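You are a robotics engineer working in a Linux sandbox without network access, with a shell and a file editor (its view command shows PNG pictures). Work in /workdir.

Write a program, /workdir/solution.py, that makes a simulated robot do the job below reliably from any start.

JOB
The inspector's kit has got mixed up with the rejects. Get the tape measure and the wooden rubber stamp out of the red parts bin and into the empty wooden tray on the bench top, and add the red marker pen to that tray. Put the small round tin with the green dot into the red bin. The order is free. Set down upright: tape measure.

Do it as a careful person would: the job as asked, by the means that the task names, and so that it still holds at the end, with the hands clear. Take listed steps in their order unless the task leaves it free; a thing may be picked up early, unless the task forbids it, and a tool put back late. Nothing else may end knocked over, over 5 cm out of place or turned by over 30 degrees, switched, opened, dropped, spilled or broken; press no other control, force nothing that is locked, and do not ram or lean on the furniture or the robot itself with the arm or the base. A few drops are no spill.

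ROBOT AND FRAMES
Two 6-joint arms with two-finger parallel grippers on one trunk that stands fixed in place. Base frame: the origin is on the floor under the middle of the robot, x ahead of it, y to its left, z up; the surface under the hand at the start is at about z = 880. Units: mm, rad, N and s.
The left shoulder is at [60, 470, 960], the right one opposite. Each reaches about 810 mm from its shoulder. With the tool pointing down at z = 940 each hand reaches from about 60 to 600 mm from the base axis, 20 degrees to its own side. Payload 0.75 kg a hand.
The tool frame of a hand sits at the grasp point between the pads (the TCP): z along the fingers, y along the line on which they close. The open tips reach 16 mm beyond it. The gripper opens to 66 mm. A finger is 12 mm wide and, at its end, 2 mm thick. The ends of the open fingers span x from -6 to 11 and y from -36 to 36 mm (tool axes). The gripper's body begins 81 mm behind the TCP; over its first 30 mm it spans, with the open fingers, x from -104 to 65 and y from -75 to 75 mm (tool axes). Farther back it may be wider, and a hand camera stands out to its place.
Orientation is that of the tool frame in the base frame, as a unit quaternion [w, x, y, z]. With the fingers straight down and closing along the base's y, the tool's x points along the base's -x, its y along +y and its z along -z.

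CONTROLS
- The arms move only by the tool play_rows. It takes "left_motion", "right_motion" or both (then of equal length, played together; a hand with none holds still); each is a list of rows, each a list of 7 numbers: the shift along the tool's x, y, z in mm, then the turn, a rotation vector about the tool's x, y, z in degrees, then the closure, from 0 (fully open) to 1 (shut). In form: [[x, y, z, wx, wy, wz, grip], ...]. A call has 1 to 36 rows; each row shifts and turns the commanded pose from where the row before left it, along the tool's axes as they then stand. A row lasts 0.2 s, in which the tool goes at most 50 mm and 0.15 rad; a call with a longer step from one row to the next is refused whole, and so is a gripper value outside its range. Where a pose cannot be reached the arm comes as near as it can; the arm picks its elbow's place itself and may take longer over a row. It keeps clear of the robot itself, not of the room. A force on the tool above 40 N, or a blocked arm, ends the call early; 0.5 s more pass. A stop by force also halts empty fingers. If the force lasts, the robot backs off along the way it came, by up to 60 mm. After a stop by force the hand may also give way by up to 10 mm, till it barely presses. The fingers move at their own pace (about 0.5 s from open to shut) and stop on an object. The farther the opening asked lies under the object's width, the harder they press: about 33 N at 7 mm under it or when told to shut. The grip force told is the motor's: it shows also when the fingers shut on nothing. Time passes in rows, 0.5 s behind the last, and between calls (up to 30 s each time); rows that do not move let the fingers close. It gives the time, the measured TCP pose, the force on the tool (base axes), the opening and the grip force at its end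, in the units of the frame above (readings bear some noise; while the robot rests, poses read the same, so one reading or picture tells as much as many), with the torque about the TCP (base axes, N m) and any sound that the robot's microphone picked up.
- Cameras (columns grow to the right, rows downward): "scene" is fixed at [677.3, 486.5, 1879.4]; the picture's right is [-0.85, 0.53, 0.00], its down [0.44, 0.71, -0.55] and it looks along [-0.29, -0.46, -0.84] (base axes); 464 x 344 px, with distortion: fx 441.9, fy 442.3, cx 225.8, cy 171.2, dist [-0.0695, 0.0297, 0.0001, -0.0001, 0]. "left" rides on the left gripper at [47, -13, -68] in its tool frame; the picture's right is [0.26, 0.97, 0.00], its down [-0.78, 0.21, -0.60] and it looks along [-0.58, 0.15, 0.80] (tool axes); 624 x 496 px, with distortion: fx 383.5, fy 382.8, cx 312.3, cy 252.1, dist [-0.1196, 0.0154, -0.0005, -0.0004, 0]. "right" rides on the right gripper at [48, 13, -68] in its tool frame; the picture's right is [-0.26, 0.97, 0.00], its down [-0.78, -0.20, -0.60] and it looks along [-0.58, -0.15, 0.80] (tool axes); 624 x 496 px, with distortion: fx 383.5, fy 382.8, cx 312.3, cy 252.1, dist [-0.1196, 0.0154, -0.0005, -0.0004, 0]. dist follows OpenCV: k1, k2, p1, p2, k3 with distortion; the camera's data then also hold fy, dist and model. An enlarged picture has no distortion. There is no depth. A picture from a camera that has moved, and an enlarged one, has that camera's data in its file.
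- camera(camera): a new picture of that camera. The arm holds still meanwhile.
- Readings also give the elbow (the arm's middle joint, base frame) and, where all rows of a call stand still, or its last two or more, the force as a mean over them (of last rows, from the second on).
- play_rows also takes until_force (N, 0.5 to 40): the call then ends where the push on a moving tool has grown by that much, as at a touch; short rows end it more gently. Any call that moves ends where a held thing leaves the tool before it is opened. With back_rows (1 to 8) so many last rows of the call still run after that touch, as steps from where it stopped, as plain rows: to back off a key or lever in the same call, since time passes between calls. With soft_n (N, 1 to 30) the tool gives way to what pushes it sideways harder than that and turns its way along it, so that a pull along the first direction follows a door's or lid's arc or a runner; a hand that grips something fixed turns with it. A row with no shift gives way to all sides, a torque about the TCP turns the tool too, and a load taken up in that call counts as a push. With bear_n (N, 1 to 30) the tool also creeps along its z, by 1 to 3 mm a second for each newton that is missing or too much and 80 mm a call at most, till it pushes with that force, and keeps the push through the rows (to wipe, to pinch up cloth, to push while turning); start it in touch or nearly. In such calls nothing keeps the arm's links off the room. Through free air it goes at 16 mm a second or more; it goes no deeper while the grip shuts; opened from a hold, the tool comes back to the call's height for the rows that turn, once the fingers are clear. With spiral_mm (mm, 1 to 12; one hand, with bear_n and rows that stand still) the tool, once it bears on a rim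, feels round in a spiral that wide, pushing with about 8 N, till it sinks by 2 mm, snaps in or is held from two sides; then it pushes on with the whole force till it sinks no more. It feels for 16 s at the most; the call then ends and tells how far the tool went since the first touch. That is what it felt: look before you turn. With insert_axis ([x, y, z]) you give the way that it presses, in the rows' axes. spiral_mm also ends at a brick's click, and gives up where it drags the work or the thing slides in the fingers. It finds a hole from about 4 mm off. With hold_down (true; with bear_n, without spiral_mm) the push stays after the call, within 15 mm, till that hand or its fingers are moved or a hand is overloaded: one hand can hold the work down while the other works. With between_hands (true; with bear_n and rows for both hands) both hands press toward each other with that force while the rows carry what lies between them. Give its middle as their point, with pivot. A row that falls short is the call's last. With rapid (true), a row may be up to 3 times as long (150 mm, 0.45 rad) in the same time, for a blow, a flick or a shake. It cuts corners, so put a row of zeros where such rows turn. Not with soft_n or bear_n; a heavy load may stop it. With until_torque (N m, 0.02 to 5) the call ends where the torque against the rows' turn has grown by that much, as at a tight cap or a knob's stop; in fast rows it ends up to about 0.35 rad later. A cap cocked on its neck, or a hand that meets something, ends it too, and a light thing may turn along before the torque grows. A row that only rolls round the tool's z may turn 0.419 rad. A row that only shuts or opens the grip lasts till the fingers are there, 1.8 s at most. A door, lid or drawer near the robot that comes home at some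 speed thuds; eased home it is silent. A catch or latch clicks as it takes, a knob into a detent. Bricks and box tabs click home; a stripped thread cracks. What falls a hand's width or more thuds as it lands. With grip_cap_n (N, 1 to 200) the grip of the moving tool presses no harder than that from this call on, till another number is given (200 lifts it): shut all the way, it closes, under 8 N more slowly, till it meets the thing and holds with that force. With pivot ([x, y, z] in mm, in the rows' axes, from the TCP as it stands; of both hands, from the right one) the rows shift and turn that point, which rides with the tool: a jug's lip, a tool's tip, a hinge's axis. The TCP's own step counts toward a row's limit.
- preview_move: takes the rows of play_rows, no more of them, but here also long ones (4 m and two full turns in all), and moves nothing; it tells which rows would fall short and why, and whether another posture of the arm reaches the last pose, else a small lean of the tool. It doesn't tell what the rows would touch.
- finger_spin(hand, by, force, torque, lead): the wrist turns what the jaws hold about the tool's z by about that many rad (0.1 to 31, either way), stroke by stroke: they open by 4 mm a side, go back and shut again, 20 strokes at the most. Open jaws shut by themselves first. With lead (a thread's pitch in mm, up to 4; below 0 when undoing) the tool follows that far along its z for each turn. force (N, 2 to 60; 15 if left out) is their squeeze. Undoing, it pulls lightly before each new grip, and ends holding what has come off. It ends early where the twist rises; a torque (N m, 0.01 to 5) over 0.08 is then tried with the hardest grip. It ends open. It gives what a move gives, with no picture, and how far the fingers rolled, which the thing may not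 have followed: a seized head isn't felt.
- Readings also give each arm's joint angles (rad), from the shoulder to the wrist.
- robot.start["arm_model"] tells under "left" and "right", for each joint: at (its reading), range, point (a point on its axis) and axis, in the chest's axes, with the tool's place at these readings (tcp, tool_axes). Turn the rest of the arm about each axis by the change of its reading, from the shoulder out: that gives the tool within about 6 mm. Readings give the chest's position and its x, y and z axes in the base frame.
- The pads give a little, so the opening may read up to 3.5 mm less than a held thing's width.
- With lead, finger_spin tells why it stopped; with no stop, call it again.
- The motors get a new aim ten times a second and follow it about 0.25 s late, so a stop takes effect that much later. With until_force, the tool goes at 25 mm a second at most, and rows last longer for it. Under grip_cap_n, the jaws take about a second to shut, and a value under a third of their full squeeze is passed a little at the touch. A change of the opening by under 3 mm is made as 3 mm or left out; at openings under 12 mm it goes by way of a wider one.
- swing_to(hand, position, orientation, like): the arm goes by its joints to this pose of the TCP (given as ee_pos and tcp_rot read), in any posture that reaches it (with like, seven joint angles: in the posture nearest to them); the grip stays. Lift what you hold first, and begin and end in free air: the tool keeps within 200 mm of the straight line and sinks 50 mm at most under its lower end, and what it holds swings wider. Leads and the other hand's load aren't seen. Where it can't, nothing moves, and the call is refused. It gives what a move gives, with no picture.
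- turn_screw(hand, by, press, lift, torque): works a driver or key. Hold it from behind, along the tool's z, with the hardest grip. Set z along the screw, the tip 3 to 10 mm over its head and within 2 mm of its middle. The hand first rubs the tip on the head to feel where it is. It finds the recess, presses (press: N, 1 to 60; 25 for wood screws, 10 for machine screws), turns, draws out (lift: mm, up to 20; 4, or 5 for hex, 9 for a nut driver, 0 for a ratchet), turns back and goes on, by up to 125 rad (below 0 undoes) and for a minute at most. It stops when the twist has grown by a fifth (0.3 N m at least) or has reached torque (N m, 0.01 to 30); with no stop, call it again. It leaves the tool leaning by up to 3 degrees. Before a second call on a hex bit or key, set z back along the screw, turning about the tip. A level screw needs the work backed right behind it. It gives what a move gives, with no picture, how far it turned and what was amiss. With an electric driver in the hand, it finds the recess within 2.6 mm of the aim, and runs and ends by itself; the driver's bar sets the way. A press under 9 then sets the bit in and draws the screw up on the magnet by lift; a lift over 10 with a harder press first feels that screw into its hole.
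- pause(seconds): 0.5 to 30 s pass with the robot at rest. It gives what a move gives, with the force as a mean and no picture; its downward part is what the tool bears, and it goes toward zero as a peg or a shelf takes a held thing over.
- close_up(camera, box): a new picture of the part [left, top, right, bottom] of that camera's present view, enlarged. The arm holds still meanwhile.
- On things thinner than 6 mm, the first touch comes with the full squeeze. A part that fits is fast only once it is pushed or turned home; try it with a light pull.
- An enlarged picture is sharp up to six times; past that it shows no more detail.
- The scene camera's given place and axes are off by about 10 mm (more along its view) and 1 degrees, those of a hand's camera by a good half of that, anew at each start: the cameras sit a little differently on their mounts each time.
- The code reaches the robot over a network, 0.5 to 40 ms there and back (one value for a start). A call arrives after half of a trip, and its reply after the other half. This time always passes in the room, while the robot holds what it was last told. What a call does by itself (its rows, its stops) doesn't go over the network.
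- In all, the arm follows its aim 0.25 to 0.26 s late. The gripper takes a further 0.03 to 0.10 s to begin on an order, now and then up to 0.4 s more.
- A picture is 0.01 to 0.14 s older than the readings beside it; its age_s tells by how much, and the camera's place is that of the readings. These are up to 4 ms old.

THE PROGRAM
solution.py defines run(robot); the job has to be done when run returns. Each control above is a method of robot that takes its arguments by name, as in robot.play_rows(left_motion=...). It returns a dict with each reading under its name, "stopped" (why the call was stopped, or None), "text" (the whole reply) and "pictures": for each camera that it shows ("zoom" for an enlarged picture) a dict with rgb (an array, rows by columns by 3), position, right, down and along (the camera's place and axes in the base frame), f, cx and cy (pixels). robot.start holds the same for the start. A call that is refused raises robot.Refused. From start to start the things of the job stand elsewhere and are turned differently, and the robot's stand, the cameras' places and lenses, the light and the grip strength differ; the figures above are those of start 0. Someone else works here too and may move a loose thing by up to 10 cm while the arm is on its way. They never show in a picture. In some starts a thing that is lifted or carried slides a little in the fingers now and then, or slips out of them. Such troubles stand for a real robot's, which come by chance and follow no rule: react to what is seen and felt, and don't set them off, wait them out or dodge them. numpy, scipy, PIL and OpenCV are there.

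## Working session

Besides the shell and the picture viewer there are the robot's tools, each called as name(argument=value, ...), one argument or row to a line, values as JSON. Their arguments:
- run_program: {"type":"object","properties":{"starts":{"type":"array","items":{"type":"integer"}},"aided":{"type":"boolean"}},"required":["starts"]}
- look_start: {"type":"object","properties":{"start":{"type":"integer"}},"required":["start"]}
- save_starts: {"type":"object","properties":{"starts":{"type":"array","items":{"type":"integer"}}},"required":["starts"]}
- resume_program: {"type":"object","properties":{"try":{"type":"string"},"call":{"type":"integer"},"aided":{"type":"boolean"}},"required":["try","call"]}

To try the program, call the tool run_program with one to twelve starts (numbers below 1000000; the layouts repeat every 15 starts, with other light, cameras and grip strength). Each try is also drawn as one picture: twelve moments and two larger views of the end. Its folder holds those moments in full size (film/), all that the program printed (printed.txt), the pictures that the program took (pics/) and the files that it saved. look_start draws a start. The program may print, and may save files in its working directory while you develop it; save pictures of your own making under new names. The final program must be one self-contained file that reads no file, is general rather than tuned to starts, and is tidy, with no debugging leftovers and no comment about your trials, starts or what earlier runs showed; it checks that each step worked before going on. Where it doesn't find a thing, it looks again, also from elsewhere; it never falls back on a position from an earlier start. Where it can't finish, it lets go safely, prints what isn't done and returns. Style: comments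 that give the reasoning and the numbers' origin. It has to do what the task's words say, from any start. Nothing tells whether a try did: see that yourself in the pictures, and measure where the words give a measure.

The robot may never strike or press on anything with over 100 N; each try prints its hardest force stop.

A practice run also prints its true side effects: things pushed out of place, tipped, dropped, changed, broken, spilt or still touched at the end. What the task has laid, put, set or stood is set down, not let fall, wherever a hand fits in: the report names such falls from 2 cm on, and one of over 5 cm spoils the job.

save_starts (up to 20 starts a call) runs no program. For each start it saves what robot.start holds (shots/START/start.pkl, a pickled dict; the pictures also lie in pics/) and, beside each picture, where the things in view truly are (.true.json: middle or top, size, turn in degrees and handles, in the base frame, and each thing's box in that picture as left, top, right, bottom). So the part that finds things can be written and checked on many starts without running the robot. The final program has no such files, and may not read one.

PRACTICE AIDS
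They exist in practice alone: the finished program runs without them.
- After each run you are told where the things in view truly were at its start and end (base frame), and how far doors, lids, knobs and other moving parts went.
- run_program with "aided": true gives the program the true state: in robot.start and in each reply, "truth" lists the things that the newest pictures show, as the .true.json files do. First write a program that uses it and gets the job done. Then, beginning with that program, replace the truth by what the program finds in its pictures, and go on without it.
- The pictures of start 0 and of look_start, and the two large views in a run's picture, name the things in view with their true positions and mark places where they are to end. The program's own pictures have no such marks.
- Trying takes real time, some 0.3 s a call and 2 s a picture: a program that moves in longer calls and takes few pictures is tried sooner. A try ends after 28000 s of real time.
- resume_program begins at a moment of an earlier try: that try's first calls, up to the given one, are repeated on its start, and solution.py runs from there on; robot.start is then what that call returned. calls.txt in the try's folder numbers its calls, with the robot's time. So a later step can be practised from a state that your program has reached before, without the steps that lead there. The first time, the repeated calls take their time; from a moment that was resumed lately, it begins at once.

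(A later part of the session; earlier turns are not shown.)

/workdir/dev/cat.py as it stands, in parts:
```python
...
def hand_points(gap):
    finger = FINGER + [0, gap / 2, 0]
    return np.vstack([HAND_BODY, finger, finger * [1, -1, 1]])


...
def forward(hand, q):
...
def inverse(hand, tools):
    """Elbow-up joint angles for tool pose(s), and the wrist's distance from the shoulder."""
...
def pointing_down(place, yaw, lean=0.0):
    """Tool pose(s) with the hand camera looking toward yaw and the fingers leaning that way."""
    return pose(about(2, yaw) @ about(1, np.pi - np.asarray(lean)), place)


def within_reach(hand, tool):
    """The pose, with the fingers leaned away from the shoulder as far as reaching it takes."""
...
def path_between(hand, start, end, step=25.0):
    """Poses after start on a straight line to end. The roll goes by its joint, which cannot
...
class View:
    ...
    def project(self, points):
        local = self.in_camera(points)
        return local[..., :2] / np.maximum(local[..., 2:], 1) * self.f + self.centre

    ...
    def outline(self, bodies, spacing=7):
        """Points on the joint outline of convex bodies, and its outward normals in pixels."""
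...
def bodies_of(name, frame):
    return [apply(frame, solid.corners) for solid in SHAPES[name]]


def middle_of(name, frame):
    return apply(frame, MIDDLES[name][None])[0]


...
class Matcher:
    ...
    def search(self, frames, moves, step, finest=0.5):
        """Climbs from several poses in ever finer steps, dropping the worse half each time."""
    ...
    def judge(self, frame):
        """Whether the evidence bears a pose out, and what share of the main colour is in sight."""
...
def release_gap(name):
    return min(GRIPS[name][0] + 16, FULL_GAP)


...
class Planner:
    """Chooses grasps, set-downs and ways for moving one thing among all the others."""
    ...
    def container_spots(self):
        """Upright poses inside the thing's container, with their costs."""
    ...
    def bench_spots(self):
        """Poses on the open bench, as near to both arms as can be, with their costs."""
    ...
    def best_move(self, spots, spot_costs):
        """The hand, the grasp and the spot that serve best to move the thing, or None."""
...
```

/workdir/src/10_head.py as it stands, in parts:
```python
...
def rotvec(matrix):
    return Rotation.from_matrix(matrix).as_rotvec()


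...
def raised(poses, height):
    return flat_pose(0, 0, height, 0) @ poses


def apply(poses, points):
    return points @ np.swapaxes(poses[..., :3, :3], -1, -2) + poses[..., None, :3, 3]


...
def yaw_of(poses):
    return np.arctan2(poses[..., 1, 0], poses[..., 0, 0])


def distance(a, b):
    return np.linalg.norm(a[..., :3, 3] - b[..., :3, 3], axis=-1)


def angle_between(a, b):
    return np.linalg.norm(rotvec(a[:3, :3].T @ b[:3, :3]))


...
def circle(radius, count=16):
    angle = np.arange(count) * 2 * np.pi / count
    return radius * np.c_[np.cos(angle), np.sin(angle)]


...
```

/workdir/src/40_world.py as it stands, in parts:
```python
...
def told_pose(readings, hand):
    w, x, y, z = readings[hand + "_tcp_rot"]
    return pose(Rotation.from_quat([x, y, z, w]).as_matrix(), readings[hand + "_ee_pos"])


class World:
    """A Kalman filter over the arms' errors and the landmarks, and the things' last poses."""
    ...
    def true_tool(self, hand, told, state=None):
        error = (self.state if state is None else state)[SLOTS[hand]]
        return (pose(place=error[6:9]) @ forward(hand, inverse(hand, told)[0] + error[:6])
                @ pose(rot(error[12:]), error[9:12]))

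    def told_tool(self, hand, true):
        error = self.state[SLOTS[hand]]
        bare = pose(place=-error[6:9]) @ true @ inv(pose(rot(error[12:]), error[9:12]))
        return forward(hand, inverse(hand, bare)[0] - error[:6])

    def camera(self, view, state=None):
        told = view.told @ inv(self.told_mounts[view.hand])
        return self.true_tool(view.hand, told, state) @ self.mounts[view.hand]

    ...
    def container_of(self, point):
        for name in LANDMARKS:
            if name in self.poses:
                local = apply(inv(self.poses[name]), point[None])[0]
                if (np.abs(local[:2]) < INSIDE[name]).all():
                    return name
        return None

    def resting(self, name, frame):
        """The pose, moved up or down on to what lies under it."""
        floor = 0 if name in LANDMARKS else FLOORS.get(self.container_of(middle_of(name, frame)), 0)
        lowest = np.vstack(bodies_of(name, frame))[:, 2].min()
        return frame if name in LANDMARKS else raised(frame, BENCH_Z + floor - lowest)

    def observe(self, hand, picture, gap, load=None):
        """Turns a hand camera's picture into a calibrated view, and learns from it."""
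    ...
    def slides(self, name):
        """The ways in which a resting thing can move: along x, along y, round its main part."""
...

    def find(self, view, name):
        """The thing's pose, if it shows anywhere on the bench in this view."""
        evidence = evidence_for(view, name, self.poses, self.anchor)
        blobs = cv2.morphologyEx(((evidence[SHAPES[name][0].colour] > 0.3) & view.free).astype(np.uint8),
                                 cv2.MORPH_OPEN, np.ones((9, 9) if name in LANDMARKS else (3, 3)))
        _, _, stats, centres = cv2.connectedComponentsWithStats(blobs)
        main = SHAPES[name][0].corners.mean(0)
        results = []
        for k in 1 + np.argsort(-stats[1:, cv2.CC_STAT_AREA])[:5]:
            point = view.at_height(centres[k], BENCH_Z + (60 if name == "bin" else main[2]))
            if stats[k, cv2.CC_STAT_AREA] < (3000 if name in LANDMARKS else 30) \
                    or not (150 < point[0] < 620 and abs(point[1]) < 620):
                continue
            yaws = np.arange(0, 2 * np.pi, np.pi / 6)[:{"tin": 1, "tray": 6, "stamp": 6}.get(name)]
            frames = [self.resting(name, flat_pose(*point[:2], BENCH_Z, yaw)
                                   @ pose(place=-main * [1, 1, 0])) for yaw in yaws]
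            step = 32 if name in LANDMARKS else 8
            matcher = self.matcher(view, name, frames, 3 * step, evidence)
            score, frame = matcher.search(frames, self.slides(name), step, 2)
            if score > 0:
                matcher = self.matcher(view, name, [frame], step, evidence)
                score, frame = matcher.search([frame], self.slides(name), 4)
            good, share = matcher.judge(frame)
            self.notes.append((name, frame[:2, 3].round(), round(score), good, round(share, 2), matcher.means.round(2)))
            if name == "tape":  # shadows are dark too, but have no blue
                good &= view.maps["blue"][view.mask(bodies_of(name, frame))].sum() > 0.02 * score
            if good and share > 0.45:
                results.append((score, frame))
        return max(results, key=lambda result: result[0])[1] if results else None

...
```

```bash
cd /workdir; cat > src/60_arm.py <<'EOF'
# -------------------------------------------------------------------------------------- arms

SLACK = np.array([0.002, 0.012, 0.005, 0.002, 0.002, 0.002])  # half of each joint's dead band


class Setback(Exception):
    """A step did not work out; the thing has to be looked at and planned for anew."""


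class Arm:
    """Moves one hand to true poses, making up for its reading errors, sag and friction."""

    def __init__(self, robot, world, hand):
        self.robot, self.world, self.hand = robot, world, hand
        self.readings = robot.start
        self.aim = told_pose(robot.start, hand)  # the commanded pose, from which rows go on
        self.heading = np.zeros(6)  # the way in which each joint went last
        self.opening = self.gap

    @property
    def tool(self):
        return self.world.true_tool(self.hand, told_pose(self.readings, self.hand))

    @property
    def gap(self):
        return self.readings[self.hand + "_finger_gap"]

    def joints(self, told):
        return inverse(self.hand, told)[0]

    def play(self, steps):
        """Plays pose steps as rows. Raises a Setback if the robot stops them."""
        grip = float(np.clip(1 - self.opening / FULL_GAP, 0, 1))
        rows = [[*step[:3, 3].tolist(), *np.degrees(rotvec(step[:3, :3])).tolist(), grip]
                for step in steps]
        for first in range(0, len(rows), 36):
            self.readings = self.robot.play_rows(**{self.hand + "_motion": rows[first:first + 36]})
            if self.readings["stopped"]:
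                self.aim, self.heading = told_pose(self.readings, self.hand), np.zeros(6)
                raise Setback(self.readings["stopped"])

    def set_opening(self, opening):
        self.opening = opening
        self.play([np.eye(4)] * 2)

    def follow(self, path):
        """Goes through true poses. Each joint is led by its present sag and by its dead band."""
        q = self.joints(told_pose(self.readings, self.hand))
        sag = self.joints(self.aim) - q - self.heading * SLACK
        steps = []
        for tool in path:
            q, before = self.joints(self.world.told_tool(self.hand, tool)), q
            self.heading = np.where(np.abs(q - before) > 0.001, np.sign(q - before), self.heading)
            aims = [self.joints(self.aim), q + sag + self.heading * SLACK]
            end = forward(self.hand, aims[1])
            count = int(max(distance(self.aim, end) / 42, angle_between(self.aim, end) / 0.14)) + 1
            for joints in np.linspace(*aims, count + 1)[1:]:
                aim = forward(self.hand, joints)
                steps.append(inv(self.aim) @ aim)
                self.aim = aim
        self.play(steps + [np.eye(4)])

    def move(self, goal, step=25.0, within=None, tries=4):
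        """A straight move; with within, it is corrected until the hand is that near the goal."""
        self.follow(path_between(self.hand, self.tool, goal, step))
        for _ in range(tries if within else 0):
            if distance(self.tool, goal) < within and angle_between(self.tool, goal) < 0.02:
                break
            self.follow([goal])

    def travel(self, goal, planner, load, within=None):
        """Goes to the goal over whatever stands between."""
        top, across, end = planner.way(self.hand, self.tool, goal, load)
        if distance(self.tool, top) > 5:
            self.move(top, 15, within=5)
        self.follow(across)
        self.move(end, 15, within)

    def look(self):
        picture = self.robot.camera(camera=self.hand)["pictures"][self.hand]
        return self.world.observe(self.hand, picture, self.gap)


EOF
cat > src/70_job.py <<'EOF'
# --------------------------------------------------------------------------------------- job

def outlook(x, y, z, degrees, lean=0.0):
    return pointing_down((x, y, z), np.radians(degrees), np.radians(lean))


# Each hand waits before its own shoulder and looks across the bench, above all but the frame.
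PARKED = {"left": outlook(320, 430, 1150, -75), "right": outlook(320, -450, 1150, 75)}


class Job:
    def __init__(self, robot):
        self.world = World(robot.start)
        self.arms = {hand: Arm(robot, self.world, hand) for hand in HANDS}

    def go(self, hand, goal, within=None):
        """Takes an empty hand somewhere, once the other one is out of its way."""
        planner = Planner(self.world)
        for other, arm in self.arms.items():
            if other != hand and distance(arm.tool, PARKED[other]) > 60:
                arm.travel(PARKED[other], planner, hand_points(FULL_GAP))
        self.arms[hand].travel(goal, planner, hand_points(FULL_GAP), within)

    def outlooks(self):
        """Places to look from: first across the bench, then down into the containers."""
        yield from PARKED.items()
        if "bin" in self.world.poses:
            x, y = self.world.poses["bin"][:2, 3]
            yield "left", outlook(x - 90, y + 20, 1140, 0)
        if "tray" in self.world.poses:
            x, y = self.world.poses["tray"][:2, 3]
            yield "right", outlook(x - 90, y - 20, 1130, 0)
        for y, degrees in ((300, 90), (150, -90), (400, 0), (100, 90)):
            yield "left", outlook(350, y, 1140, degrees, -10)
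            yield "right", outlook(350, -y, 1140, -degrees, -10)

    def survey(self, names, least=0):
        """Looks from one place after another until all these things have been seen."""
        missing = set(names)
        for count, (hand, tool) in enumerate(self.outlooks()):
            if not missing and count >= least:
                break
            self.go(hand, within_reach(hand, tool))
            view = self.arms[hand].look()
            missing -= {name for name in names if self.world.sight(view, name)}
        return not missing

    def done(self, name):
        world = self.world
        return name in world.poses and world.container_of(
            middle_of(name, world.poses[name])) == GOALS[name]

    def pick(self, name, hand, grasp):
        """Homes in on the thing by pictures, and shuts the fingers on it."""
        arm, world = self.arms[hand], self.world
        planned = world.poses[name]
        arm.set_opening(FULL_GAP)
        self.go(hand, within_reach(hand, raised(planned @ grasp, HOVER)), within=3)
        for _ in range(3):
            if not world.sight(arm.look(), name):
                raise Setback(f"the {LABELS[name]} is not where it was")
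            if distance(world.poses[name], planned) > 20:
                raise Setback(f"the {LABELS[name]} has moved")
            tool = world.poses[name] @ grasp
            hover = within_reach(hand, raised(tool, HOVER))
            near = distance(arm.tool, hover) < 6 and angle_between(arm.tool, hover) < 0.1
            arm.move(hover, 10, within=2)
            if near:
                break
        arm.move(raised(tool, 12), 8, within=2)
        arm.move(tool, 4, within=1.5, tries=3)
        world.sight(arm.look(), name)
        arm.set_opening(0)
        if abs(arm.gap - GRIPS[name][0]) > 7:
            raise Setback(f"the fingers missed the {LABELS[name]}")

    def put(self, name, hand, grasp, spot):
        arm, world = self.arms[hand], self.world
        planner = Planner(world, name)
        tool = spot @ grasp
        load = np.vstack([hand_points(arm.gap), apply(inv(grasp), SHELLS[name])])
        del world.poses[name]
        arm.travel(within_reach(hand, raised(tool, 35)), planner, load, within=3)
        arm.look()
        arm.move(raised(tool, 12), 8, within=2)
        arm.move(raised(tool, -2), 4, within=2, tries=2)
        world.poses[name] = world.resting(name, arm.tool @ inv(grasp))
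        arm.look()
        arm.set_opening(release_gap(name))
        arm.move(within_reach(hand, raised(arm.tool, HOVER + 10)), 8)
        arm.set_opening(FULL_GAP)
        world.sight(arm.look(), name)

    def bring(self, name):
        planner = Planner(self.world, name)
        cost, grasp, spot, hand = planner.best_move(*planner.container_spots())
        if cost == np.inf:
            cost, grasp, spot, hand = planner.best_move(*planner.bench_spots())
        self.pick(name, hand, grasp)
        self.put(name, hand, grasp, spot)


def run(robot):
    job = Job(robot)
    job.survey([*LANDMARKS, *GOALS], least=3)
    for name in GOALS:
        for _ in range(4):
            if job.done(name):
                break
            try:
                if name not in job.world.poses:
                    job.survey([name])
                job.bring(name)
            except Setback as setback:
                print(setback)
                for arm in job.arms.values():
                    arm.set_opening(FULL_GAP)
    job.go("left", PARKED["left"])
EOF
python3 - <<'EOF'
s=open('/workdir/src/40_world.py').read()
s=s.replace('''    def find(self, view, name):''','''    def sight(self, view, name):
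        """Updates a thing's pose from a view, and tells whether the view shows the thing.
        A thing whose place is in plain sight and empty is searched for, and else forgotten."""
        if name in LANDMARKS or self.anchor is None:
            return name in self.poses
        if name in self.poses:
            known = self.poses[name]
            matcher = self.matcher(view, name, [known], 25)
            _, frame = matcher.search([known], self.slides(name), 8)
            good, share = matcher.judge(frame)
            self.notes.append((name, 'track', frame[:2, 3].round(), good, round(share, 2), matcher.means.round(2)))
            if good and share > 0.45:
                self.poses[name] = frame
                return True
            if matcher.judge(known)[1] < 0.6:
                return False
            del self.poses[name]
        frame = self.find(view, name)
        if frame is not None:
            self.poses[name] = frame
        return frame is not None

    def find(self, view, name):''')
open('/workdir/src/40_world.py','w').write(s)
EOF
cat > dev/trace.py <<'EOF'


# ======================================================================= DEV ONLY
import pickle as _pk, time as _time, traceback as _tb, os as _os
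_TN={'tape':'tape','stamp':'stamp','pen':'marker','tin':'desiccant','bin':'reject bin','tray':'empty wooden'}
_log=open('trace.txt','w'); _calls=[]; _state={'n':0,'truth':{},'pic':0}
np.set_printoptions(suppress=True,linewidth=220,precision=1)
def _say(*a): print(f"[{_state['n']}]",*a,file=_log,flush=True)
def _desc(t): return f"{t[:3,3].round(1)} yaw{(np.degrees(np.arctan2(t[1,1],t[0,1]))+90)%360-180:.0f} lean{-np.degrees(np.arcsin(t[2,0])):.0f} side{np.degrees(np.arcsin(t[2,1])):.0f}"
class _Robot:
    def __init__(s,r): s.r=r; s.start=r.start; s.Refused=r.Refused; _calls.append(('start',None,r.start))
    def __getattr__(s,k):
        def f(**kw):
            _state['n']+=1; r=getattr(s.r,k)(**kw); _calls.append((k,kw,r))
            if r.get('stopped'): _say('STOPPED',r['stopped'])
            for l in r['text'].split('\n'):
                if not any(l.startswith(p) for p in('time','left_','right_','chest','left joints','right joints')) and l.strip() and k!='camera': _say('TEXT',l[:200])
            if k=='camera' and r.get('truth'):
                for t in r['truth']:
                    for n,key in _TN.items():
                        if key in t['name'] and 'centre' in t:
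                            v=(t['centre'],t['yaw'],t['tilt'],t['foot_top_z'][0])
                            if _state['truth'].get(n)!=v: _say('   TRUTH',n,*v)
                            _state['truth'][n]=v
            return r
        return f
def _wrap(cls,name,before=None,after=None):
    old=getattr(cls,name)
    def new(s,*a,**k):
        if before: before(s,*a,**k)
        try: r=old(s,*a,**k)
        except Setback as e:
            if not getattr(e,'told',0): _say('SETBACK',name,e); e.told=1
            raise
        if after: after(s,r,*a,**k)
        return r
    setattr(cls,name,new)
def _flush():
    if 'view' not in _state: return
    v,w,n=_state.pop('view'); im=((255*np.clip(v.rgb[:,:,::-1]/255.,0,1)**0.7).astype(np.uint8)*v.valid[...,None]).copy()
    for name,f in _state.get('poses',{}).items():
        for u in v.project(v.outline(bodies_of(name,f),4)[0]): cv2.circle(im,tuple(np.round(u).astype(int).tolist()),1,(0,255,0),-1)
    cv2.putText(im,f'{n} {v.hand}',(8,26),0,0.9,(0,255,255),2); _os.makedirs('ov',exist_ok=True); cv2.imwrite(f'ov/{n:04d}.jpg',im)
def _looked(s,v):
    _flush(); w=s.world; _state['view']=(v,w,_state['n']); _state['poses']=dict(w.poses); fit=getattr(w,'fit',np.zeros(1))
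    _say('look',s.hand,_desc(s.tool),f'gap {s.gap} n={len(fit)} med={np.median(abs(fit)) if len(fit) else 0:.2f}',*[f"{n} {w.poses[n][:2,3].round(1)} {np.degrees(yaw_of(w.poses[n])):.0f}" for n in LANDMARKS if n in w.poses])
    pk=[(_state['n'],s.hand,s.gap,_pk.dumps(w))]; _calls.append(('world',pk,None))
def _sighted(s,r,v,name,*a,**k):
    if name in LANDMARKS: return
    f=s.poses.get(name); _state['poses']=dict(s.poses)
    if r: _say('   sight',name,middle_of(name,f).round(1),f'{np.degrees(yaw_of(f)):.0f} tilt {np.degrees(np.arccos(min(f[2,2],1))):.0f}',*(s.notes[-1][-2:] if s.notes else ()))
    elif f is None: _say('   missing',name)
    s.notes.clear()
_wrap(Arm,'look',after=_looked); _wrap(World,'sight',after=_sighted)
_wrap(Arm,'move',lambda s,*a,**k:_state.update(m=_state['n']),lambda s,r,g,*a,**k:_say('move',s.hand,_desc(g),'err',(s.tool[:3,3]-g[:3,3]).round(1),f"{np.degrees(angle_between(s.tool,g)):.1f}deg calls {_state['n']-_state['m']} gap {s.gap} F",np.round(s.readings[s.hand+'_contact_force'])))
_wrap(Arm,'set_opening',after=lambda s,r,o:_say('opening',s.hand,o,'->',s.gap,s.readings[s.hand+'_finger_force']))
_wrap(Job,'pick',lambda s,name,hand,*a,**k:_say('=== PICK',name,hand)); _wrap(Job,'put',lambda s,name,hand,*a,**k:_say('=== PUT',name,hand))
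_run=run
def run(robot):
    t=_time.time()
    try: _run(_Robot(robot))
    except Exception: _say(_tb.format_exc()); print(_tb.format_exc()[-600:])
    finally:
        _flush(); _say('end',round(_time.time()-t),'s'); _pk.dump(_calls,open('calls.pkl','wb'))
EOF
cat > mk.sh <<'EOF'
#!/bin/bash
cd /workdir; if [ "$1" = final ]; then cat src/*.py > solution.py; else cat src/*.py dev/trace.py > solution.py; fi; python3 -m py_compile solution.py && wc -l solution.py
EOF
chmod +x mk.sh; ./mk.sh
```

```text
1284 solution.py
```

run_program(
  starts=[7],
  aided=true,
)

```text
start 7: the program ran to its end; ended at 6 s after 3 calls; force stops 0; side effects: none; picture: runs/008_start7/film.png
truly, at the start (base frame, mm): tape measure middle [380.0, 170.0, 917.0], turned -90.0 degrees; wooden tray top [420.0, -30.0, 884.0], turned -90.0 degrees; rubber stamp middle [465.0, 170.0, 923.0], turned -90.0 degrees; marker pen middle [364.0, -209.0, 889.0], turned -143.0 degrees; green-dot desiccant tin middle [350.0, 334.0, 887.0], turned 89.0 degrees; reject bin middle [420.0, 170.0, 942.0], turned -90.0 degrees; brass cartridge middle [592.0, -460.0, 893.0], turned 3.0 degrees; brass cartridge middle [614.0, -460.0, 893.0], turned 3.0 degrees; empty wooden tray middle [420.0, -30.0, 893.0], turned -90.0 degrees; brass cartridge middle [635.0, -460.0, 893.0], turned 3.0 degrees; right bench drawer middle [399.0, -350.0, 752.0], slid to 0.0 (shut 0.0, open 360.0); brass cartridge middle [657.0, -460.0, 893.0], turned 3.0 degrees; brass cartridge middle [614.0, -660.0, 893.0], turned 3.0 degrees; brass cartridge middle [592.0, -660.0, 893.0], turned 3.0 degrees
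truly, at the end (base frame, mm): tape measure middle [380.0, 170.0, 917.0], turned -90.0 degrees; wooden tray top [420.0, -30.0, 884.0], turned -90.0 degrees; rubber stamp middle [465.0, 170.0, 923.0], turned -90.0 degrees; marker pen middle [364.0, -209.0, 889.0], turned -143.0 degrees; green-dot desiccant tin middle [350.0, 334.0, 887.0], turned 89.0 degrees; bench scale tare button middle [561.0, 470.0, 944.0], slid to -0.0 (shut 0.0, open 2.0); reject bin middle [420.0, 170.0, 942.0], turned -90.0 degrees; brass cartridge middle [592.0, -460.0, 893.0], turned 3.0 degrees; brass cartridge middle [614.0, -460.0, 893.0], turned 3.0 degrees; left bench drawer middle [399.0, 550.0, 752.0], slid to 0.0 (shut 0.0, open 360.0); brass cartridge middle [635.0, -460.0, 893.0], turned 3.0 degrees; right bench drawer middle [399.0, -350.0, 752.0], slid to 0.0 (shut 0.0, open 360.0); brass cartridge middle [657.0, -460.0, 893.0], turned 3.0 degrees; lot 2208 steel can middle [696.0, 310.0, 971.0], turned 90.0 degrees; brass cartridge middle [614.0, -660.0, 893.0], turned 3.0 degrees; brass cartridge middle [592.0, -660.0, 893.0], turned 3.0 degrees
truly, parts that move: right bench drawer slides from 0 (shut) to 360 (open) mm: 0 at the start, 0 to 0 on the way, 0 at the end; bench scale tare button slides from 0 (shut) to 2 (open) mm: -0 at the start, -0 to -0 on the way, -0 at the end; left bench drawer slides from 0 (shut) to 360 (open) mm: 0 at the start, 0 to 0 on the way, 0 at the end
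^^^^^^^^^^^
  File "solution.py", line 1207, in run
    job.survey([*LANDMARKS, *GOALS], least=3)
    ~~~~~~~~~~^^^^^^^^^^^^^^^^^^^^^^^^^^^^^^^
  File "solution.py", line 1146, in survey
    view = self.arms[hand].look()
  File "solution.py", line 1255, in new
    if after: after(s,r,*a,**k)
              ~~~~~^^^^^^^^^^^^
  File "solution.py", line 1267, in _looked
    pk=[(_state['n'],s.hand,s.gap,_pk.dumps(w))]; _calls.append(('world',pk,None))
                                  ~~~~~~~~~^^^
_pickle.PicklingError: Can't pickle <class '<run_path>.World'>: import of module '<run_path>' failed
```

```bash
cd /workdir; sed -i 's/_pk.dumps(w))\]/_pk.dumps(vars(w)))]/' dev/trace.py; ./mk.sh
```

```text
1284 solution.py
```

run_program(
  starts=[7],
  aided=true,
)

```text
start 7: the program ran to its end; ended at 306 s after 194 calls; force stops 0; side effects: none; picture: runs/009_start7/film.png
truly, at the start (base frame, mm): tape measure middle [380.0, 170.0, 917.0], turned -90.0 degrees; wooden tray top [420.0, -30.0, 884.0], turned -90.0 degrees; rubber stamp middle [465.0, 170.0, 923.0], turned -90.0 degrees; marker pen middle [364.0, -209.0, 889.0], turned -143.0 degrees; green-dot desiccant tin middle [350.0, 334.0, 887.0], turned 89.0 degrees; reject bin middle [420.0, 170.0, 942.0], turned -90.0 degrees; brass cartridge middle [592.0, -460.0, 893.0], turned 3.0 degrees; brass cartridge middle [614.0, -460.0, 893.0], turned 3.0 degrees; empty wooden tray middle [420.0, -30.0, 893.0], turned -90.0 degrees; brass cartridge middle [635.0, -460.0, 893.0], turned 3.0 degrees; right bench drawer middle [399.0, -350.0, 752.0], slid to 0.0 (shut 0.0, open 360.0); brass cartridge middle [657.0, -460.0, 893.0], turned 3.0 degrees; brass cartridge middle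 [614.0, -660.0, 893.0], turned 3.0 degrees; brass cartridge middle [592.0, -660.0, 893.0], turned 3.0 degrees
truly, at the end (base frame, mm): tape measure middle [363.0, -7.0, 922.0], turned 153.0 degrees; wooden tray top [420.0, -30.0, 884.0], turned -90.0 degrees; rubber stamp middle [436.0, 4.0, 928.0], turned -179.0 degrees; marker pen middle [422.0, -53.0, 898.0], turned -179.0 degrees; green-dot desiccant tin middle [350.0, 334.0, 887.0], turned 89.0 degrees; reject bin top [420.0, 170.0, 884.0], turned -90.0 degrees; bench scale tare button middle [561.0, 470.0, 944.0], slid to -0.0 (shut 0.0, open 2.0); reject bin middle [420.0, 170.0, 942.0], turned -90.0 degrees; brass cartridge middle [592.0, -460.0, 893.0], turned 3.0 degrees; brass cartridge middle [614.0, -460.0, 893.0], turned 3.0 degrees; brass cartridge middle [635.0, -460.0, 893.0], turned 3.0 degrees; right bench drawer middle [399.0, -350.0, 752.0], slid to 0.0 (shut 0.0, open 360.0); left bench drawer middle [399.0, 550.0, 752.0], slid to 0.0 (shut 0.0, open 360.0); brass cartridge middle [657.0, -460.0, 893.0], turned 3.0 degrees; brass cartridge middle [614.0, -660.0, 893.0], turned 3.0 degrees; brass cartridge middle [592.0, -660.0, 893.0], turned 3.0 degrees
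truly, parts that move: right bench drawer slides from 0 (shut) to 360 (open) mm: 0 at the start, 0 to 0 on the way, 0 at the end; bench scale tare button slides from 0 (shut) to 2 (open) mm: -0 at the start, -0 to -0 on the way, -0 at the end; left bench drawer slides from 0 (shut) to 360 (open) mm: 0 at the start, 0 to 0 on the way, 0 at the end
the marker pen is not where it was
the tin is not where it was
the tin is not where it was
the tin is not where it was
the tin is not where it was
```

```bash
cd /workdir; cut -c1-170 runs/009_start7/trace.txt | head -150
```

```text
[2] move left [ 320.  430. 1150.] yaw-75 lean0 side0 err [-0.1  0.3  0.2] 0.1deg calls 1 gap 65.9 F [13. -1. 10.]
[3]    TRUTH tape [380.0, 170.0, 917.0] -90.0 1 884.0
[3]    TRUTH stamp [465.0, 170.0, 923.0] -90.0 0 884.0
[3]    TRUTH pen [364.0, -209.0, 889.0] -143.0 0 880.0
[3]    TRUTH tin [350.0, 334.0, 887.0] 89.0 0 880.0
[3]    TRUTH bin [420.0, 170.0, 942.0] -90.0 0 880.0
[3] look left [ 317.2  427.7 1150. ] yaw-75 lean1 side-1 gap 65.9 n=181 med=0.24 bin [412.1 165.7] -1
[3]    sight pen [ 352.4 -215.3  889. ] -142 tilt 0 1.0 [-0.1 -0.5  0.3]
[3]    sight stamp [457.6 167.9 923. ] 29 tilt 0 0.0 [-0.1 -0.2  0.7]
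[3]    missing tape
[3]    missing tin
[5] move right [ 320. -450. 1150.] yaw75 lean0 side0 err [0.1 1.  1.9] 0.3deg calls 1 gap 65.9 F [13.  0. 11.]
[6] look right [ 320.2 -440.9 1155.5] yaw77 lean4 side0 gap 65.9 n=232 med=0.41 bin [420.1 168.9] 1 tray [420.9 -27.6] 180
[6]    sight pen [ 365.6 -205.6  889. ] -143 tilt 0 1.0 [-0.1  0.9  0.3]
[6]    missing tape
[6]    missing tin
[8] move left [ 330.1  188.9 1140. ] yaw0 lean0 side0 err [ 0.5 -2.1 -3.1] 0.4deg calls 1 gap 65.9 F [ 12. -13.   9.]
[9]    TRUTH tray [420.0, -30.0, 893.0] -90.0 0 880.0
[9] look left [ 330.7  188.6 1138.5] yaw0 lean-1 side0 gap 65.9 n=149 med=0.48 bin [417.7 169.9] 0 tray [418.9 -26.7] 180
[9]    sight stamp [467.1 170.4 923. ] 94 tilt 0 1.0 [0.  0.7 0.5]
[9]    sight tape [380.5 170.1 917.5] -88 tilt 0 0.0 [0. 0. 0.]
[9]    sight tin [349.8 334.9 887. ] 11 tilt 0 1.0 [ 0.   0.7 -0. ]
[9] === PICK pen right
[10] opening right 66.0 -> 65.9 0.1
[11] move left [ 330.7  188.6 1150. ] yaw0 lean-1 side0 err [-0.9  1.4  2.7] 0.3deg calls 1 gap 65.9 F [-13.  11. -13.]
[13] move left [ 320.  430. 1150.] yaw-75 lean0 side0 err [-0.3 -0.3  0.3] 0.2deg calls 1 gap 65.9 F [12. -0.  8.]
[15] move right [ 365.6 -205.6  954.3] yaw37 lean5 side0 err [ 1.2 -0.3  1.6] 0.3deg calls 1 gap 65.9 F [3. 2. 8.]
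[16] look right [ 366.6 -206.3  954.5] yaw37 lean5 side0 gap 65.9 n=135 med=0.12 bin [418.1 171. ] 1 tray [419.3 -26. ] -179
[16] SETBACK pick the marker pen is not where it was
[17] opening left 66.0 -> 65.9 0.0
[18] opening right 66.0 -> 65.9 0.1
[18] === PICK pen right
[19] opening right 66.0 -> 65.9 0.0
[21] move right [ 365.6 -205.6  954.3] yaw37 lean5 side0 err [ 0.2 -0.4 -0.7] 0.2deg calls 1 gap 65.9 F [-2. -2. -8.]
[22] look right [ 365.6 -206.   953.7] yaw37 lean5 side0 gap 65.9 n=132 med=0.14 bin [418.2 171.2] 1 tray [419.3 -25.7] -179
[22]    sight pen [ 364.1 -205.6  889. ] -143 tilt 0 0.47 [-0.   0.9  0.2]
[23] move right [ 364.1 -205.6  954.3] yaw37 lean5 side0 err [-0.3 -0.5 -0.3] 0.2deg calls 1 gap 65.9 F [14. 12.  1.]
[25] move right [ 364.1 -205.6  911.3] yaw37 lean5 side0 err [-0.5  0.8  0.3] 0.2deg calls 2 gap 65.9 F [1. 3. 6.]
[26] move right [ 364.1 -205.6  899.3] yaw37 lean5 side0 err [-0.1 -1.2 -0.2] 0.3deg calls 1 gap 65.9 F [3. 2. 6.]
[27] look right [ 365.2 -206.6  898.2] yaw37 lean5 side-0 gap 65.9 n=62 med=0.20 bin [418.4 171.5] 1 tray [420.  -25.5] -179
[27]    sight pen [ 365.5 -206.1  889. ] -144 tilt 0 0.57 [-0.1  0.9  0.1]
[28] opening right 0 -> 15.5 32.7
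[28] === PUT pen right
[30] move right [ 365.  -206.4  964.3] yaw37 lean5 side-0 err [ 0.8 -0.9  0.5] 0.3deg calls 2 gap 15.5 F [ 1.  2. -8.]
[32] move right [419.5 -50.  944.3] yaw1 lean5 side0 err [-0.3  0.1 -0.5] 0.5deg calls 1 gap 15.5 F [10. 13.  3.]
[33]    TRUTH pen [421.0, -53.0, 936.0] -180.0 2 926.0
[33] look right [418.2 -50.3 945.4] yaw0 lean4 side0 gap 15.5 n=90 med=0.41 bin [418.  171.4] 1 tray [419.1 -25.6] -180
[36] move right [419.5 -50.  921.3] yaw1 lean5 side0 err [-0.4 -0.  -1. ] 0.2deg calls 3 gap 15.5 F [-17. -23.  -5.]
[38] move right [419.5 -50.  907.3] yaw1 lean5 side0 err [ 0.2  0.1 -0.9] 0.3deg calls 2 gap 15.5 F [18. 22.  6.]
[39]    TRUTH pen [422.0, -53.0, 898.0] -179.0 2 889.0
[39] look right [419.7 -49.7 906.3] yaw0 lean5 side0 gap 15.5 n=53 med=0.25 bin [418.  171.5] 1 tray [419.2 -25.7] -180
[40] opening right 33.0 -> 32.4 0.0
[41] move right [418.5 -51.2 968.1] yaw0 lean5 side0 err [ 0.3  0.9 -5. ] 0.6deg calls 1 gap 32.4 F [-15. -16.  -8.]
[42] opening right 66.0 -> 65.5 0.0
[43]    TRUTH pen [422.0, -53.0, 898.0] -179.0 0 889.0
[43] look right [419.5 -50.4 965.5] yaw1 lean4 side-0 gap 65.5 n=120 med=0.27 bin [417.8 171.4] 1 tray [419.1 -25.6] -180
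[43]    sight pen [419.7 -49.5 899.2] 180 tilt 0 0.5 [-0.   0.9  0.8]
[43] === PICK stamp left
[44] opening left 66.0 -> 65.9 0.0
[45] move right [ 419.5  -50.4 1150. ] yaw3 lean19 side17 err [ 1.  -0.1 -0.5] 0.3deg calls 1 gap 65.5 F [ -1.  -3. -11.]
[47] move right [ 320. -450. 1150.] yaw75 lean0 side0 err [-0.5 -0.9 -1.9] 0.3deg calls 1 gap 65.5 F [-11.  -1. -12.]
[50] move left [ 459.6  169.8 1006. ] yaw-176 lean-20 side0 err [-0.2  0.2 -0.7] 0.4deg calls 2 gap 65.9 F [-0. -0. -9.]
[51] look left [ 458.6  169.8 1005.4] yaw-176 lean-20 side-0 gap 65.9 n=18 med=0.20 bin [418.2 171.3] 1 tray [419.3 -25.7] -180
[51]    sight stamp [463.1 170.9 923. ] 88 tilt 0 1.0 [-0.2  1.   0.5]
[52] move left [ 455.6  171.1 1006. ] yaw178 lean-20 side0 err [ 0.3 -0.6 -0.3] 0.3deg calls 1 gap 65.9 F [ 15. -15.   4.]
[53] look left [ 455.9  170.6 1005.7] yaw178 lean-20 side0 gap 65.9 n=4 med=0.13 bin [418.2 171.3] 1 tray [419.3 -25.7] -180
[53]    sight stamp [463.1 171.4 923. ] 89 tilt 0 1.0 [-0.2  1.   0.5]
[54] move left [ 455.6  171.6 1006. ] yaw179 lean-20 side0 err [-0.7  1.  -0.4] 0.1deg calls 1 gap 65.9 F [ 16. -14.   3.]
[56] move left [455.6 171.6 963. ] yaw179 lean-20 side0 err [-0.2 -0.6 -0.3] 0.4deg calls 2 gap 65.9 F [ 1. -1.  5.]
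[57] move left [455.6 171.6 951. ] yaw179 lean-20 side0 err [-0.4  0.2 -0.4] 0.2deg calls 1 gap 65.9 F [ 3. -1.  6.]
[58] look left [455.2 171.8 950.6] yaw179 lean-20 side-0 gap 65.9 n=0 med=0.00 bin [418.2 171.3] 1 tray [419.3 -25.7] -180
[58]    sight stamp [463.1 171.4 923. ] 93 tilt 0 1.0 [-0.2  1.   0.1]
[59] opening left 0 -> 26.6 32.9
[59] === PUT stamp left
[60] move left [ 455.1  171.8 1112. ] yaw179 lean-20 side-0 err [-0.4 -1.  -1.7] 0.4deg calls 1 gap 26.6 F [-15.  14. -12.]
[63] move left [434.1  13.9 992. ] yaw90 lean-20 side0 err [-0.2  0.2  1.1] 0.2deg calls 1 gap 26.6 F [ 4. -3.  6.]
[64]    TRUTH stamp [434.0, 5.0, 967.0] -179.0 1 928.0
[64] look left [432.7  14.9 994.5] yaw90 lean-21 side-0 gap 26.6 n=110 med=0.39 bin [416.5 173.3] 0 tray [418.8 -27.4] -180
[65] move left [434.1  13.9 969. ] yaw90 lean-20 side0 err [ 0.1  0.4 -1.3] 0.4deg calls 1 gap 26.6 F [ 3. -3.  6.]
[66] move left [434.1  13.9 955. ] yaw90 lean-20 side0 err [0.  0.5 0.5] 0.1deg calls 1 gap 26.6 F [ 19. -19.   7.]
[67]    TRUTH stamp [436.0, 4.0, 928.0] -179.0 0 889.0
[67] look left [434.2  14.5 955.4] yaw90 lean-20 side-0 gap 26.6 n=65 med=0.16 bin [416.5 173.7] 0 tray [418.7 -27.6] -180
[68] opening left 42.6 -> 42.5 0.0
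[69] move left [ 433.5   14.3 1018.5] yaw90 lean-20 side-0 err [-1.5 -1.2  1.3] 0.6deg calls 1 gap 42.5 F [-22.  23. -10.]
[70] opening left 66.0 -> 65.5 0.1
[71] look left [ 432.8   13.7 1019.9] yaw90 lean-20 side0 gap 65.5 n=215 med=0.19 bin [416.1 173.6] 0 tray [419.  -27.5] -180
[71]    sight stamp [434.2   5.9 929.1] 23 tilt 0 1.0 [-0.1  0.9 -0. ]
[71] === PICK tape left
[72] opening left 66.0 -> 65.5 0.1
[74] move left [ 432.9   13.6 1060. ] yaw90 lean-24 side-3 err [1.6 1.1 0.1] 0.5deg calls 2 gap 65.5 F [-1.  0. -8.]
[77] move left [380.6 166.  998.1] yaw-88 lean-10 side0 err [-0.1 -0.3  2.7] 0.5deg calls 2 gap 65.5 F [-12.  14.  -6.]
[78] look left [ 380.2  165.8 1000.6] yaw-88 lean-10 side0 gap 65.5 n=95 med=0.28 bin [416.3 173.2] 1 tray [418.9 -27.8] -180
[78]    sight tape [375.4 172.1 917.5] -89 tilt 0 1.0 [-0.2  1.   0.9]
[80] move left [375.5 168.  998.1] yaw-89 lean-10 side0 err [-0.9  0.1 -0.4] 0.3deg calls 2 gap 65.5 F [ 1. -1. -8.]
[82] move left [375.5 168.  955.1] yaw-89 lean-10 side0 err [0.5 0.2 0.2] 0.4deg calls 2 gap 65.5 F [ 3. -1.  7.]
[85] move left [375.5 168.  943.1] yaw-89 lean-10 side0 err [ 0.3  0.3 -0.3] 0.4deg calls 3 gap 65.5 F [-1.  2. -7.]
[86] look left [375.8 168.2 942.8] yaw-89 lean-10 side-0 gap 65.5 n=0 med=0.00 bin [416.3 173.2] 1 tray [418.9 -27.8] -180
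[86]    sight tape [375.4 172.1 917.5] -90 tilt 0 1.0 [-0.2  1.   0.9]
[87] opening left 0 -> 31.7 33.4
[87] === PUT tape left
[88] move left [ 376.3  168.1 1104.1] yaw-89 lean-10 side0 err [-1.1 -0.2  0.3] 0.3deg calls 1 gap 31.7 F [-17.  18. -16.]
[90] move left [355.5  -2.  984.1] yaw150 lean-10 side0 err [-1.  -0.8  0.6] 0.4deg calls 1 gap 31.7 F [ 2. -4.  4.]
[91]    TRUTH tape [360.0, -8.0, 959.0] 149.0 1 925.0
[91] look left [355.7  -3.6 984.9] yaw150 lean-10 side0 gap 31.7 n=122 med=0.38 bin [418.  173.3] 0 tray [419.6 -27.7] -180
[92] move left [355.5  -2.  961.1] yaw150 lean-10 side0 err [ 0.8  0.2 -0.6] 0.2deg calls 1 gap 31.7 F [  9. -17.   2.]
[93] move left [355.5  -2.  947.1] yaw150 lean-10 side0 err [0.6 0.6 0.9] 0.2deg calls 1 gap 31.7 F [ 12. -19.   6.]
[94]    TRUTH tape [361.0, -6.0, 923.0] 150.0 1 889.0
[94] look left [356.4  -1.3 948.4] yaw150 lean-10 side-0 gap 31.7 n=106 med=0.36 bin [418.  173.4] 0 tray [419.6 -27.8] -180
[95] opening left 51.0 -> 50.8 0.0
[96] move left [ 355.3   -2.  1011.8] yaw151 lean-10 side0 err [-0.2  1.   3.8] 0.2deg calls 1 gap 50.8 F [-13.  25. -10.]
[97] opening left 66.0 -> 65.5 0.0
[98]    TRUTH tape [361.0, -6.0, 922.0] 150.0 1 889.0
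[98] look left [ 355.1   -1.2 1015.4] yaw150 lean-10 side0 gap 65.5 n=217 med=0.18 bin [418.  173.5] 0 tray [419.5 -27.9] -180
[98]    missing tape
[100] move left [ 355.1   -1.2 1150. ] yaw149 lean-26 side9 err [0.3 0.1 0.7] 0.4deg calls 2 gap 65.5 F [ 15. -27.  16.]
[102] move left [ 320.  430. 1150.] yaw-75 lean0 side0 err [-1.1  1.4  0.2] 0.4deg calls 1 gap 65.5 F [-10.   3. -11.]
[103] look left [ 319.1  431.6 1150.1] yaw-74 lean-0 side0 gap 65.5 n=222 med=0.44 bin [417.4 173. ] 0 tray [419.2 -28.1] -180
[103]    missing tape
[105] move right [ 320. -450. 1150.] yaw75 lean0 side0 err [-0.9  1.1  1.9] 0.3deg calls 1 gap 65.5 F [12.  1.  8.]
[106] look right [ 319.  -449.1 1151.8] yaw75 lean0 side-0 gap 65.5 n=201 med=0.38 bin [417.4 172.9] 0 tray [419.  -27.9] -180
[106]    sight tape [358.9  -4.8 923.5] 157 tilt 0 1.0 [-0.1 -0.2 -0.4]
[106] === PICK tape left
[107] opening left 66.0 -> 65.5 0.1
[109] move left [ 361.4   -5.8 1005.7] yaw-23 lean15 side0 err [ 1.5 -0.4  0.7] 0.8deg calls 1 gap 65.5 F [ 1. -4.  6.]
[110] look left [ 363.1   -6.5 1006.4] yaw-23 lean15 side-1 gap 65.5 n=179 med=0.18 bin [417.4 173.1] 0 tray [418.9 -27.7] -180
[110]    sight tape [357.7  -3.7 923.5] 144 tilt 0 0.59 [-0.3  0.8  0.9]
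[112] move left [ 359.9   -5.3 1005.7] yaw-36 lean15 side0 err [ 0.6 -1.1 -0.8] 0.2deg calls 2 gap 65.5 F [ 2. -6. -5.]
[113] look left [ 360.6   -6.5 1004.8] yaw-35 lean15 side0 gap 65.5 n=184 med=0.19 bin [417.5 173.2] 0 tray [418.9 -27.6] -180
[113]    sight tape [357.7  -3.7 923.5] 144 tilt 0 0.58 [-0.2  0.8  0.9]
[114] move left [ 359.9   -5.3 1005.7] yaw-36 lean15 side0 err [-0.6  1.2  1.1] 0.4deg calls 1 gap 65.5 F [ 5. -8. -4.]
[116] move left [359.9  -5.3 962.7] yaw-36 lean15 side0 err [-0.3 -0.5  0.4] 0.1deg calls 2 gap 65.5 F [-1.  3.  2.]
[117] move left [359.9  -5.3 950.7] yaw-36 lean15 side0 err [-0.8 -0.4  0.5] 0.2deg calls 1 gap 65.5 F [ 2. -3.  6.]
[118] look left [359.2  -5.9 951.1] yaw-36 lean15 side0 gap 65.5 n=77 med=0.16 bin [417.5 173.2] 0 tray [418.9 -27.4] -180
[118]    sight tape [356.6  -3.3 923.5] 147 tilt 0 0.76 [-0.2  0.7  0.9]
[119] opening left 0 -> 32.0 33.1
[119] === PUT tape left
[120] move left [ 359.5   -5.6 1005.7] yaw-36 lean15 side0 err [-0.4  0.9 -4.6] 0.8deg calls 1 gap 32.0 F [-13.  23. -10.]
[125] move left [361.6  -5.6 985.7] yaw-30 lean15 side0 err [-0.6 -1.2  0.1] 0.4deg calls 4 gap 32.0 F [ 3. -6. -6.]
[126]    TRUTH tape [362.0, -8.0, 958.0] 153.0 0 924.0
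[126] look left [361.1  -6.7 985.8] yaw-30 lean15 side-0 gap 32.0 n=171 med=0.18 bin [417.5 172.9] 0 tray [419.  -27.8] -180
[127] move left [361.6  -5.6 962.7] yaw-30 lean15 side0 err [ 0.9 -0.2  1. ] 0.3deg calls 1 gap 32.0 F [ 13. -23.   1.]
[130] move left [361.6  -5.6 948.7] yaw-30 lean15 side0 err [ 0.7 -0.1  2. ] 0.3deg calls 3 gap 32.0 F [  8. -12.   7.]
[131]    TRUTH tape [363.0, -8.0, 923.0] 153.0 0 889.0
[131] look left [362.3  -5.8 950.7] yaw-30 lean15 side-0 gap 32.0 n=94 med=0.20 bin [417.5 172.9] 0 tray [419.  -27.8] -180
[132] opening left 51.0 -> 51.1 0.0
[133] move left [ 361.7   -5.  1014.4] yaw-30 lean15 side-0 err [-0.4 -0.4  0.5] 0.4deg calls 1 gap 51.1 F [-9. 17. -8.]
[134] opening left 66.0 -> 65.9 0.0
[135]    TRUTH tape [363.0, -7.0, 922.0] 153.0 0 889.0
[135] look left [ 361.3   -5.5 1021.8] yaw-30 lean15 side-0 gap 65.9 n=172 med=0.13 bin [417.5 173. ] 0 tray [418.8 -27.7] -180
[135]    sight tape [359.8  -4.6 923.7] 154 tilt 0 0.55 [-0.2  0.8  0.8]
```

View /workdir/runs/009_start7/film.png

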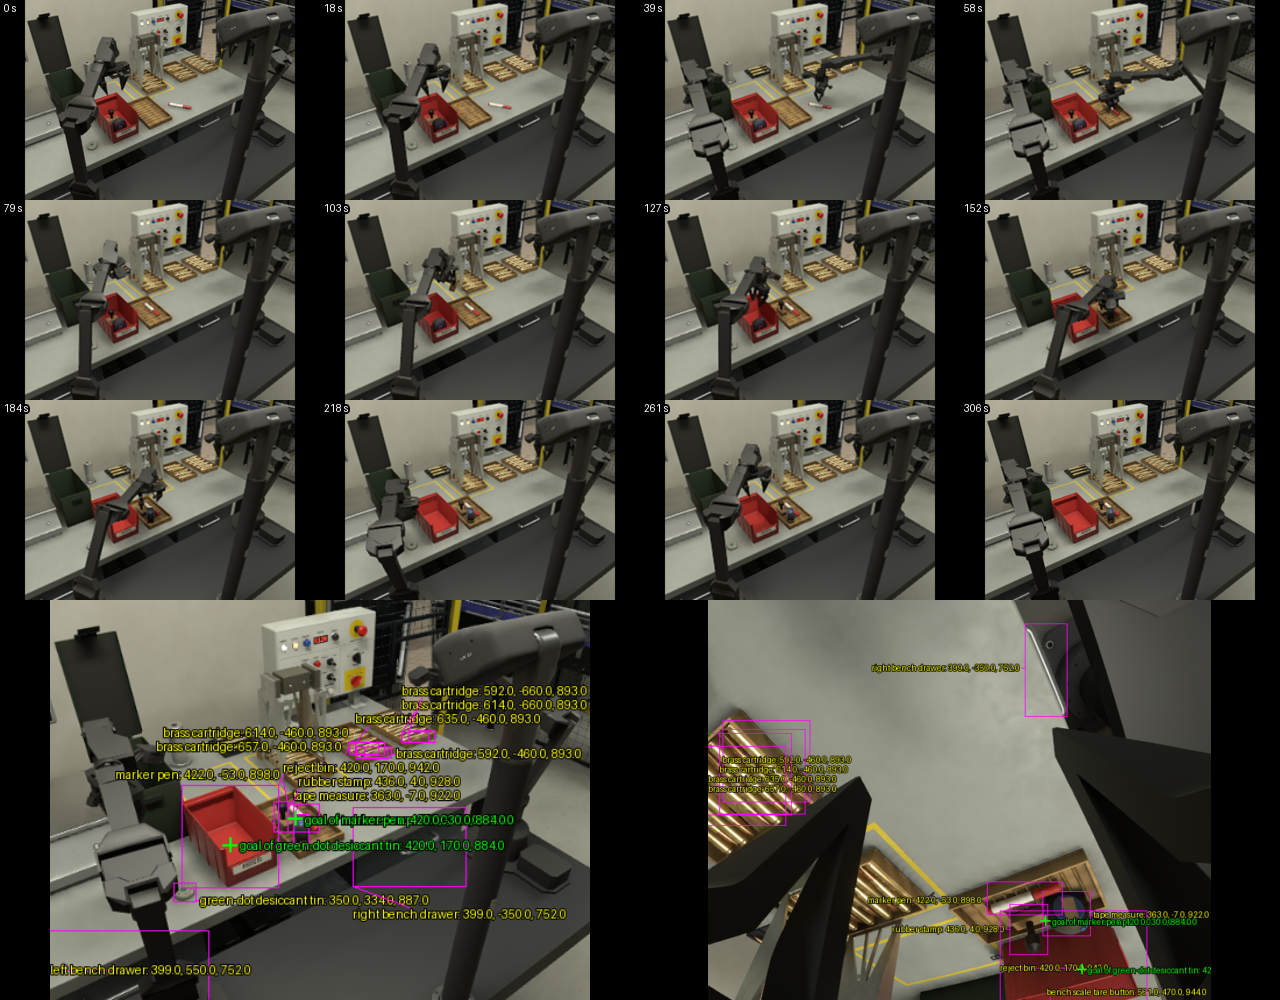

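```bash
cd /workdir; cut -c1-150 runs/009_start7/trace.txt | sed -n 151,175p; cat > dev/ov.py <<'EOF'
import sys,cv2,numpy as np,glob
d=glob.glob(f'/workdir/runs/{sys.argv[1]}*')[0]
fs=[f'{d}/ov/{int(n):04d}.jpg' for n in sys.argv[2:]]
ims=[cv2.imread(f) for f in fs]; n=min(len(ims),3 if len(ims)<=6 else 4)
ims+=[np.zeros_like(ims[0])]*(-len(ims)%n)
g=np.vstack([np.hstack(ims[k:k+n]) for k in range(0,len(ims),n)]); sc=min(1,1400/g.shape[1])
cv2.imwrite('/workdir/viz/a.png',cv2.resize(g,None,fx=sc,fy=sc,interpolation=cv2.INTER_AREA))
EOF
ls runs/009_start7/ov | tr '\n' ' '; python3 dev/ov.py 009 3 16 27 33 64 98 $(ls runs/009_start7/ov | sed 's/.jpg//' | awk '$1>135' | head -1) 135
```

```text
[135] === PICK tin left
[136] opening left 66.0 -> 65.9 0.1
[137] move left [ 361.3   -5.6 1061.8] yaw-30 lean15 side-0 err [-0.2  0.  -0.7] 0.2deg calls 1 gap 65.9 F [-14.  25. -12.]
[139] move left [350.6 334.3 954.2] yaw-34 lean15 side0 err [1.  0.5 2. ] 0.3deg calls 1 gap 65.9 F [0. 1. 6.]
[140] look left [351.6 334.9 955.7] yaw-34 lean15 side0 gap 65.9 n=172 med=0.31 bin [416.6 173. ] 0 tray [418.6 -27.6] -180
[140]    missing tin
[140] SETBACK pick the tin is not where it was
[141] opening left 66.0 -> 65.9 0.0
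[142] opening right 66.0 -> 65.5 0.2
[143] move left [ 351.4  334.9 1150. ] yaw-34 lean15 side0 err [-0.7  0.6 -2.1] 0.8deg calls 1 gap 65.9 F [ -9.   3. -11.]
[145] move left [ 320.  430. 1150.] yaw-75 lean0 side0 err [0.  1.1 0.8] 0.4deg calls 1 gap 65.9 F [ 9. -1.  3.]
[146] look left [ 320.   431.1 1150.8] yaw-75 lean-0 side0 gap 65.9 n=210 med=0.37 bin [416.8 172.8] 0 tray [418.6 -27.7] -180
[146]    missing tin
[148] move right [ 320. -450. 1150.] yaw75 lean0 side0 err [ 0.5 -0.4  1.6] 0.4deg calls 1 gap 65.5 F [12.  1. 11.]
[149] look right [ 320.4 -450.5 1151.4] yaw75 lean-0 side-0 gap 65.5 n=180 med=0.33 bin [416.9 172.8] 0 tray [418.7 -27.5] -180
[149]    missing tin
[151] move left [ 326.9  192.8 1140. ] yaw0 lean0 side0 err [ 0.7 -2.8 -3. ] 0.6deg calls 1 gap 65.9 F [ 13. -15.  10.]
[152] look left [ 327.6  190.2 1137.1] yaw0 lean-0 side0 gap 65.9 n=155 med=0.82 bin [417.  172.4] 0 tray [418.8 -27.5] -180
[152]    sight tin [346.9 336.5 887. ] 16 tilt 0 1.0 [ 0.   0.7 -0. ]
[152] === PICK tin left
[153] opening left 66.0 -> 65.9 0.1
[155] move left [347.7 336.  954.2] yaw-29 lean15 side0 err [0.7 0.4 2.1] 0.5deg calls 1 gap 65.9 F [1. 0. 7.]
[156] look left [348.4 336.4 956.2] yaw-29 lean15 side0 gap 65.9 n=169 med=0.31 bin [416.8 172.9] 0 tray [418.7 -27.4] -180
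[156]    missing tin
[156] SETBACK pick the tin is not where it was
0003.jpg 0006.jpg 0009.jpg 0016.jpg 0022.jpg 0027.jpg 0033.jpg 0039.jpg 0043.jpg 0051.jpg 0053.jpg 0058.jpg 0064.jpg 0067.jpg 0071.jpg 0078.jpg 0086.jpg 0091.jpg 0094.jpg 0098.jpg 0103.jpg 0106.jpg 0110.jpg 0113.jpg 0118.jpg 0126.jpg 0131.jpg 0135.jpg 0140.jpg 0146.jpg 0149.jpg 0152.jpg 0156.jpg 0162.jpg 0165.jpg 0168.jpg 0172.jpg 0178.jpg 0181.jpg 0184.jpg 0189.jpg 
```

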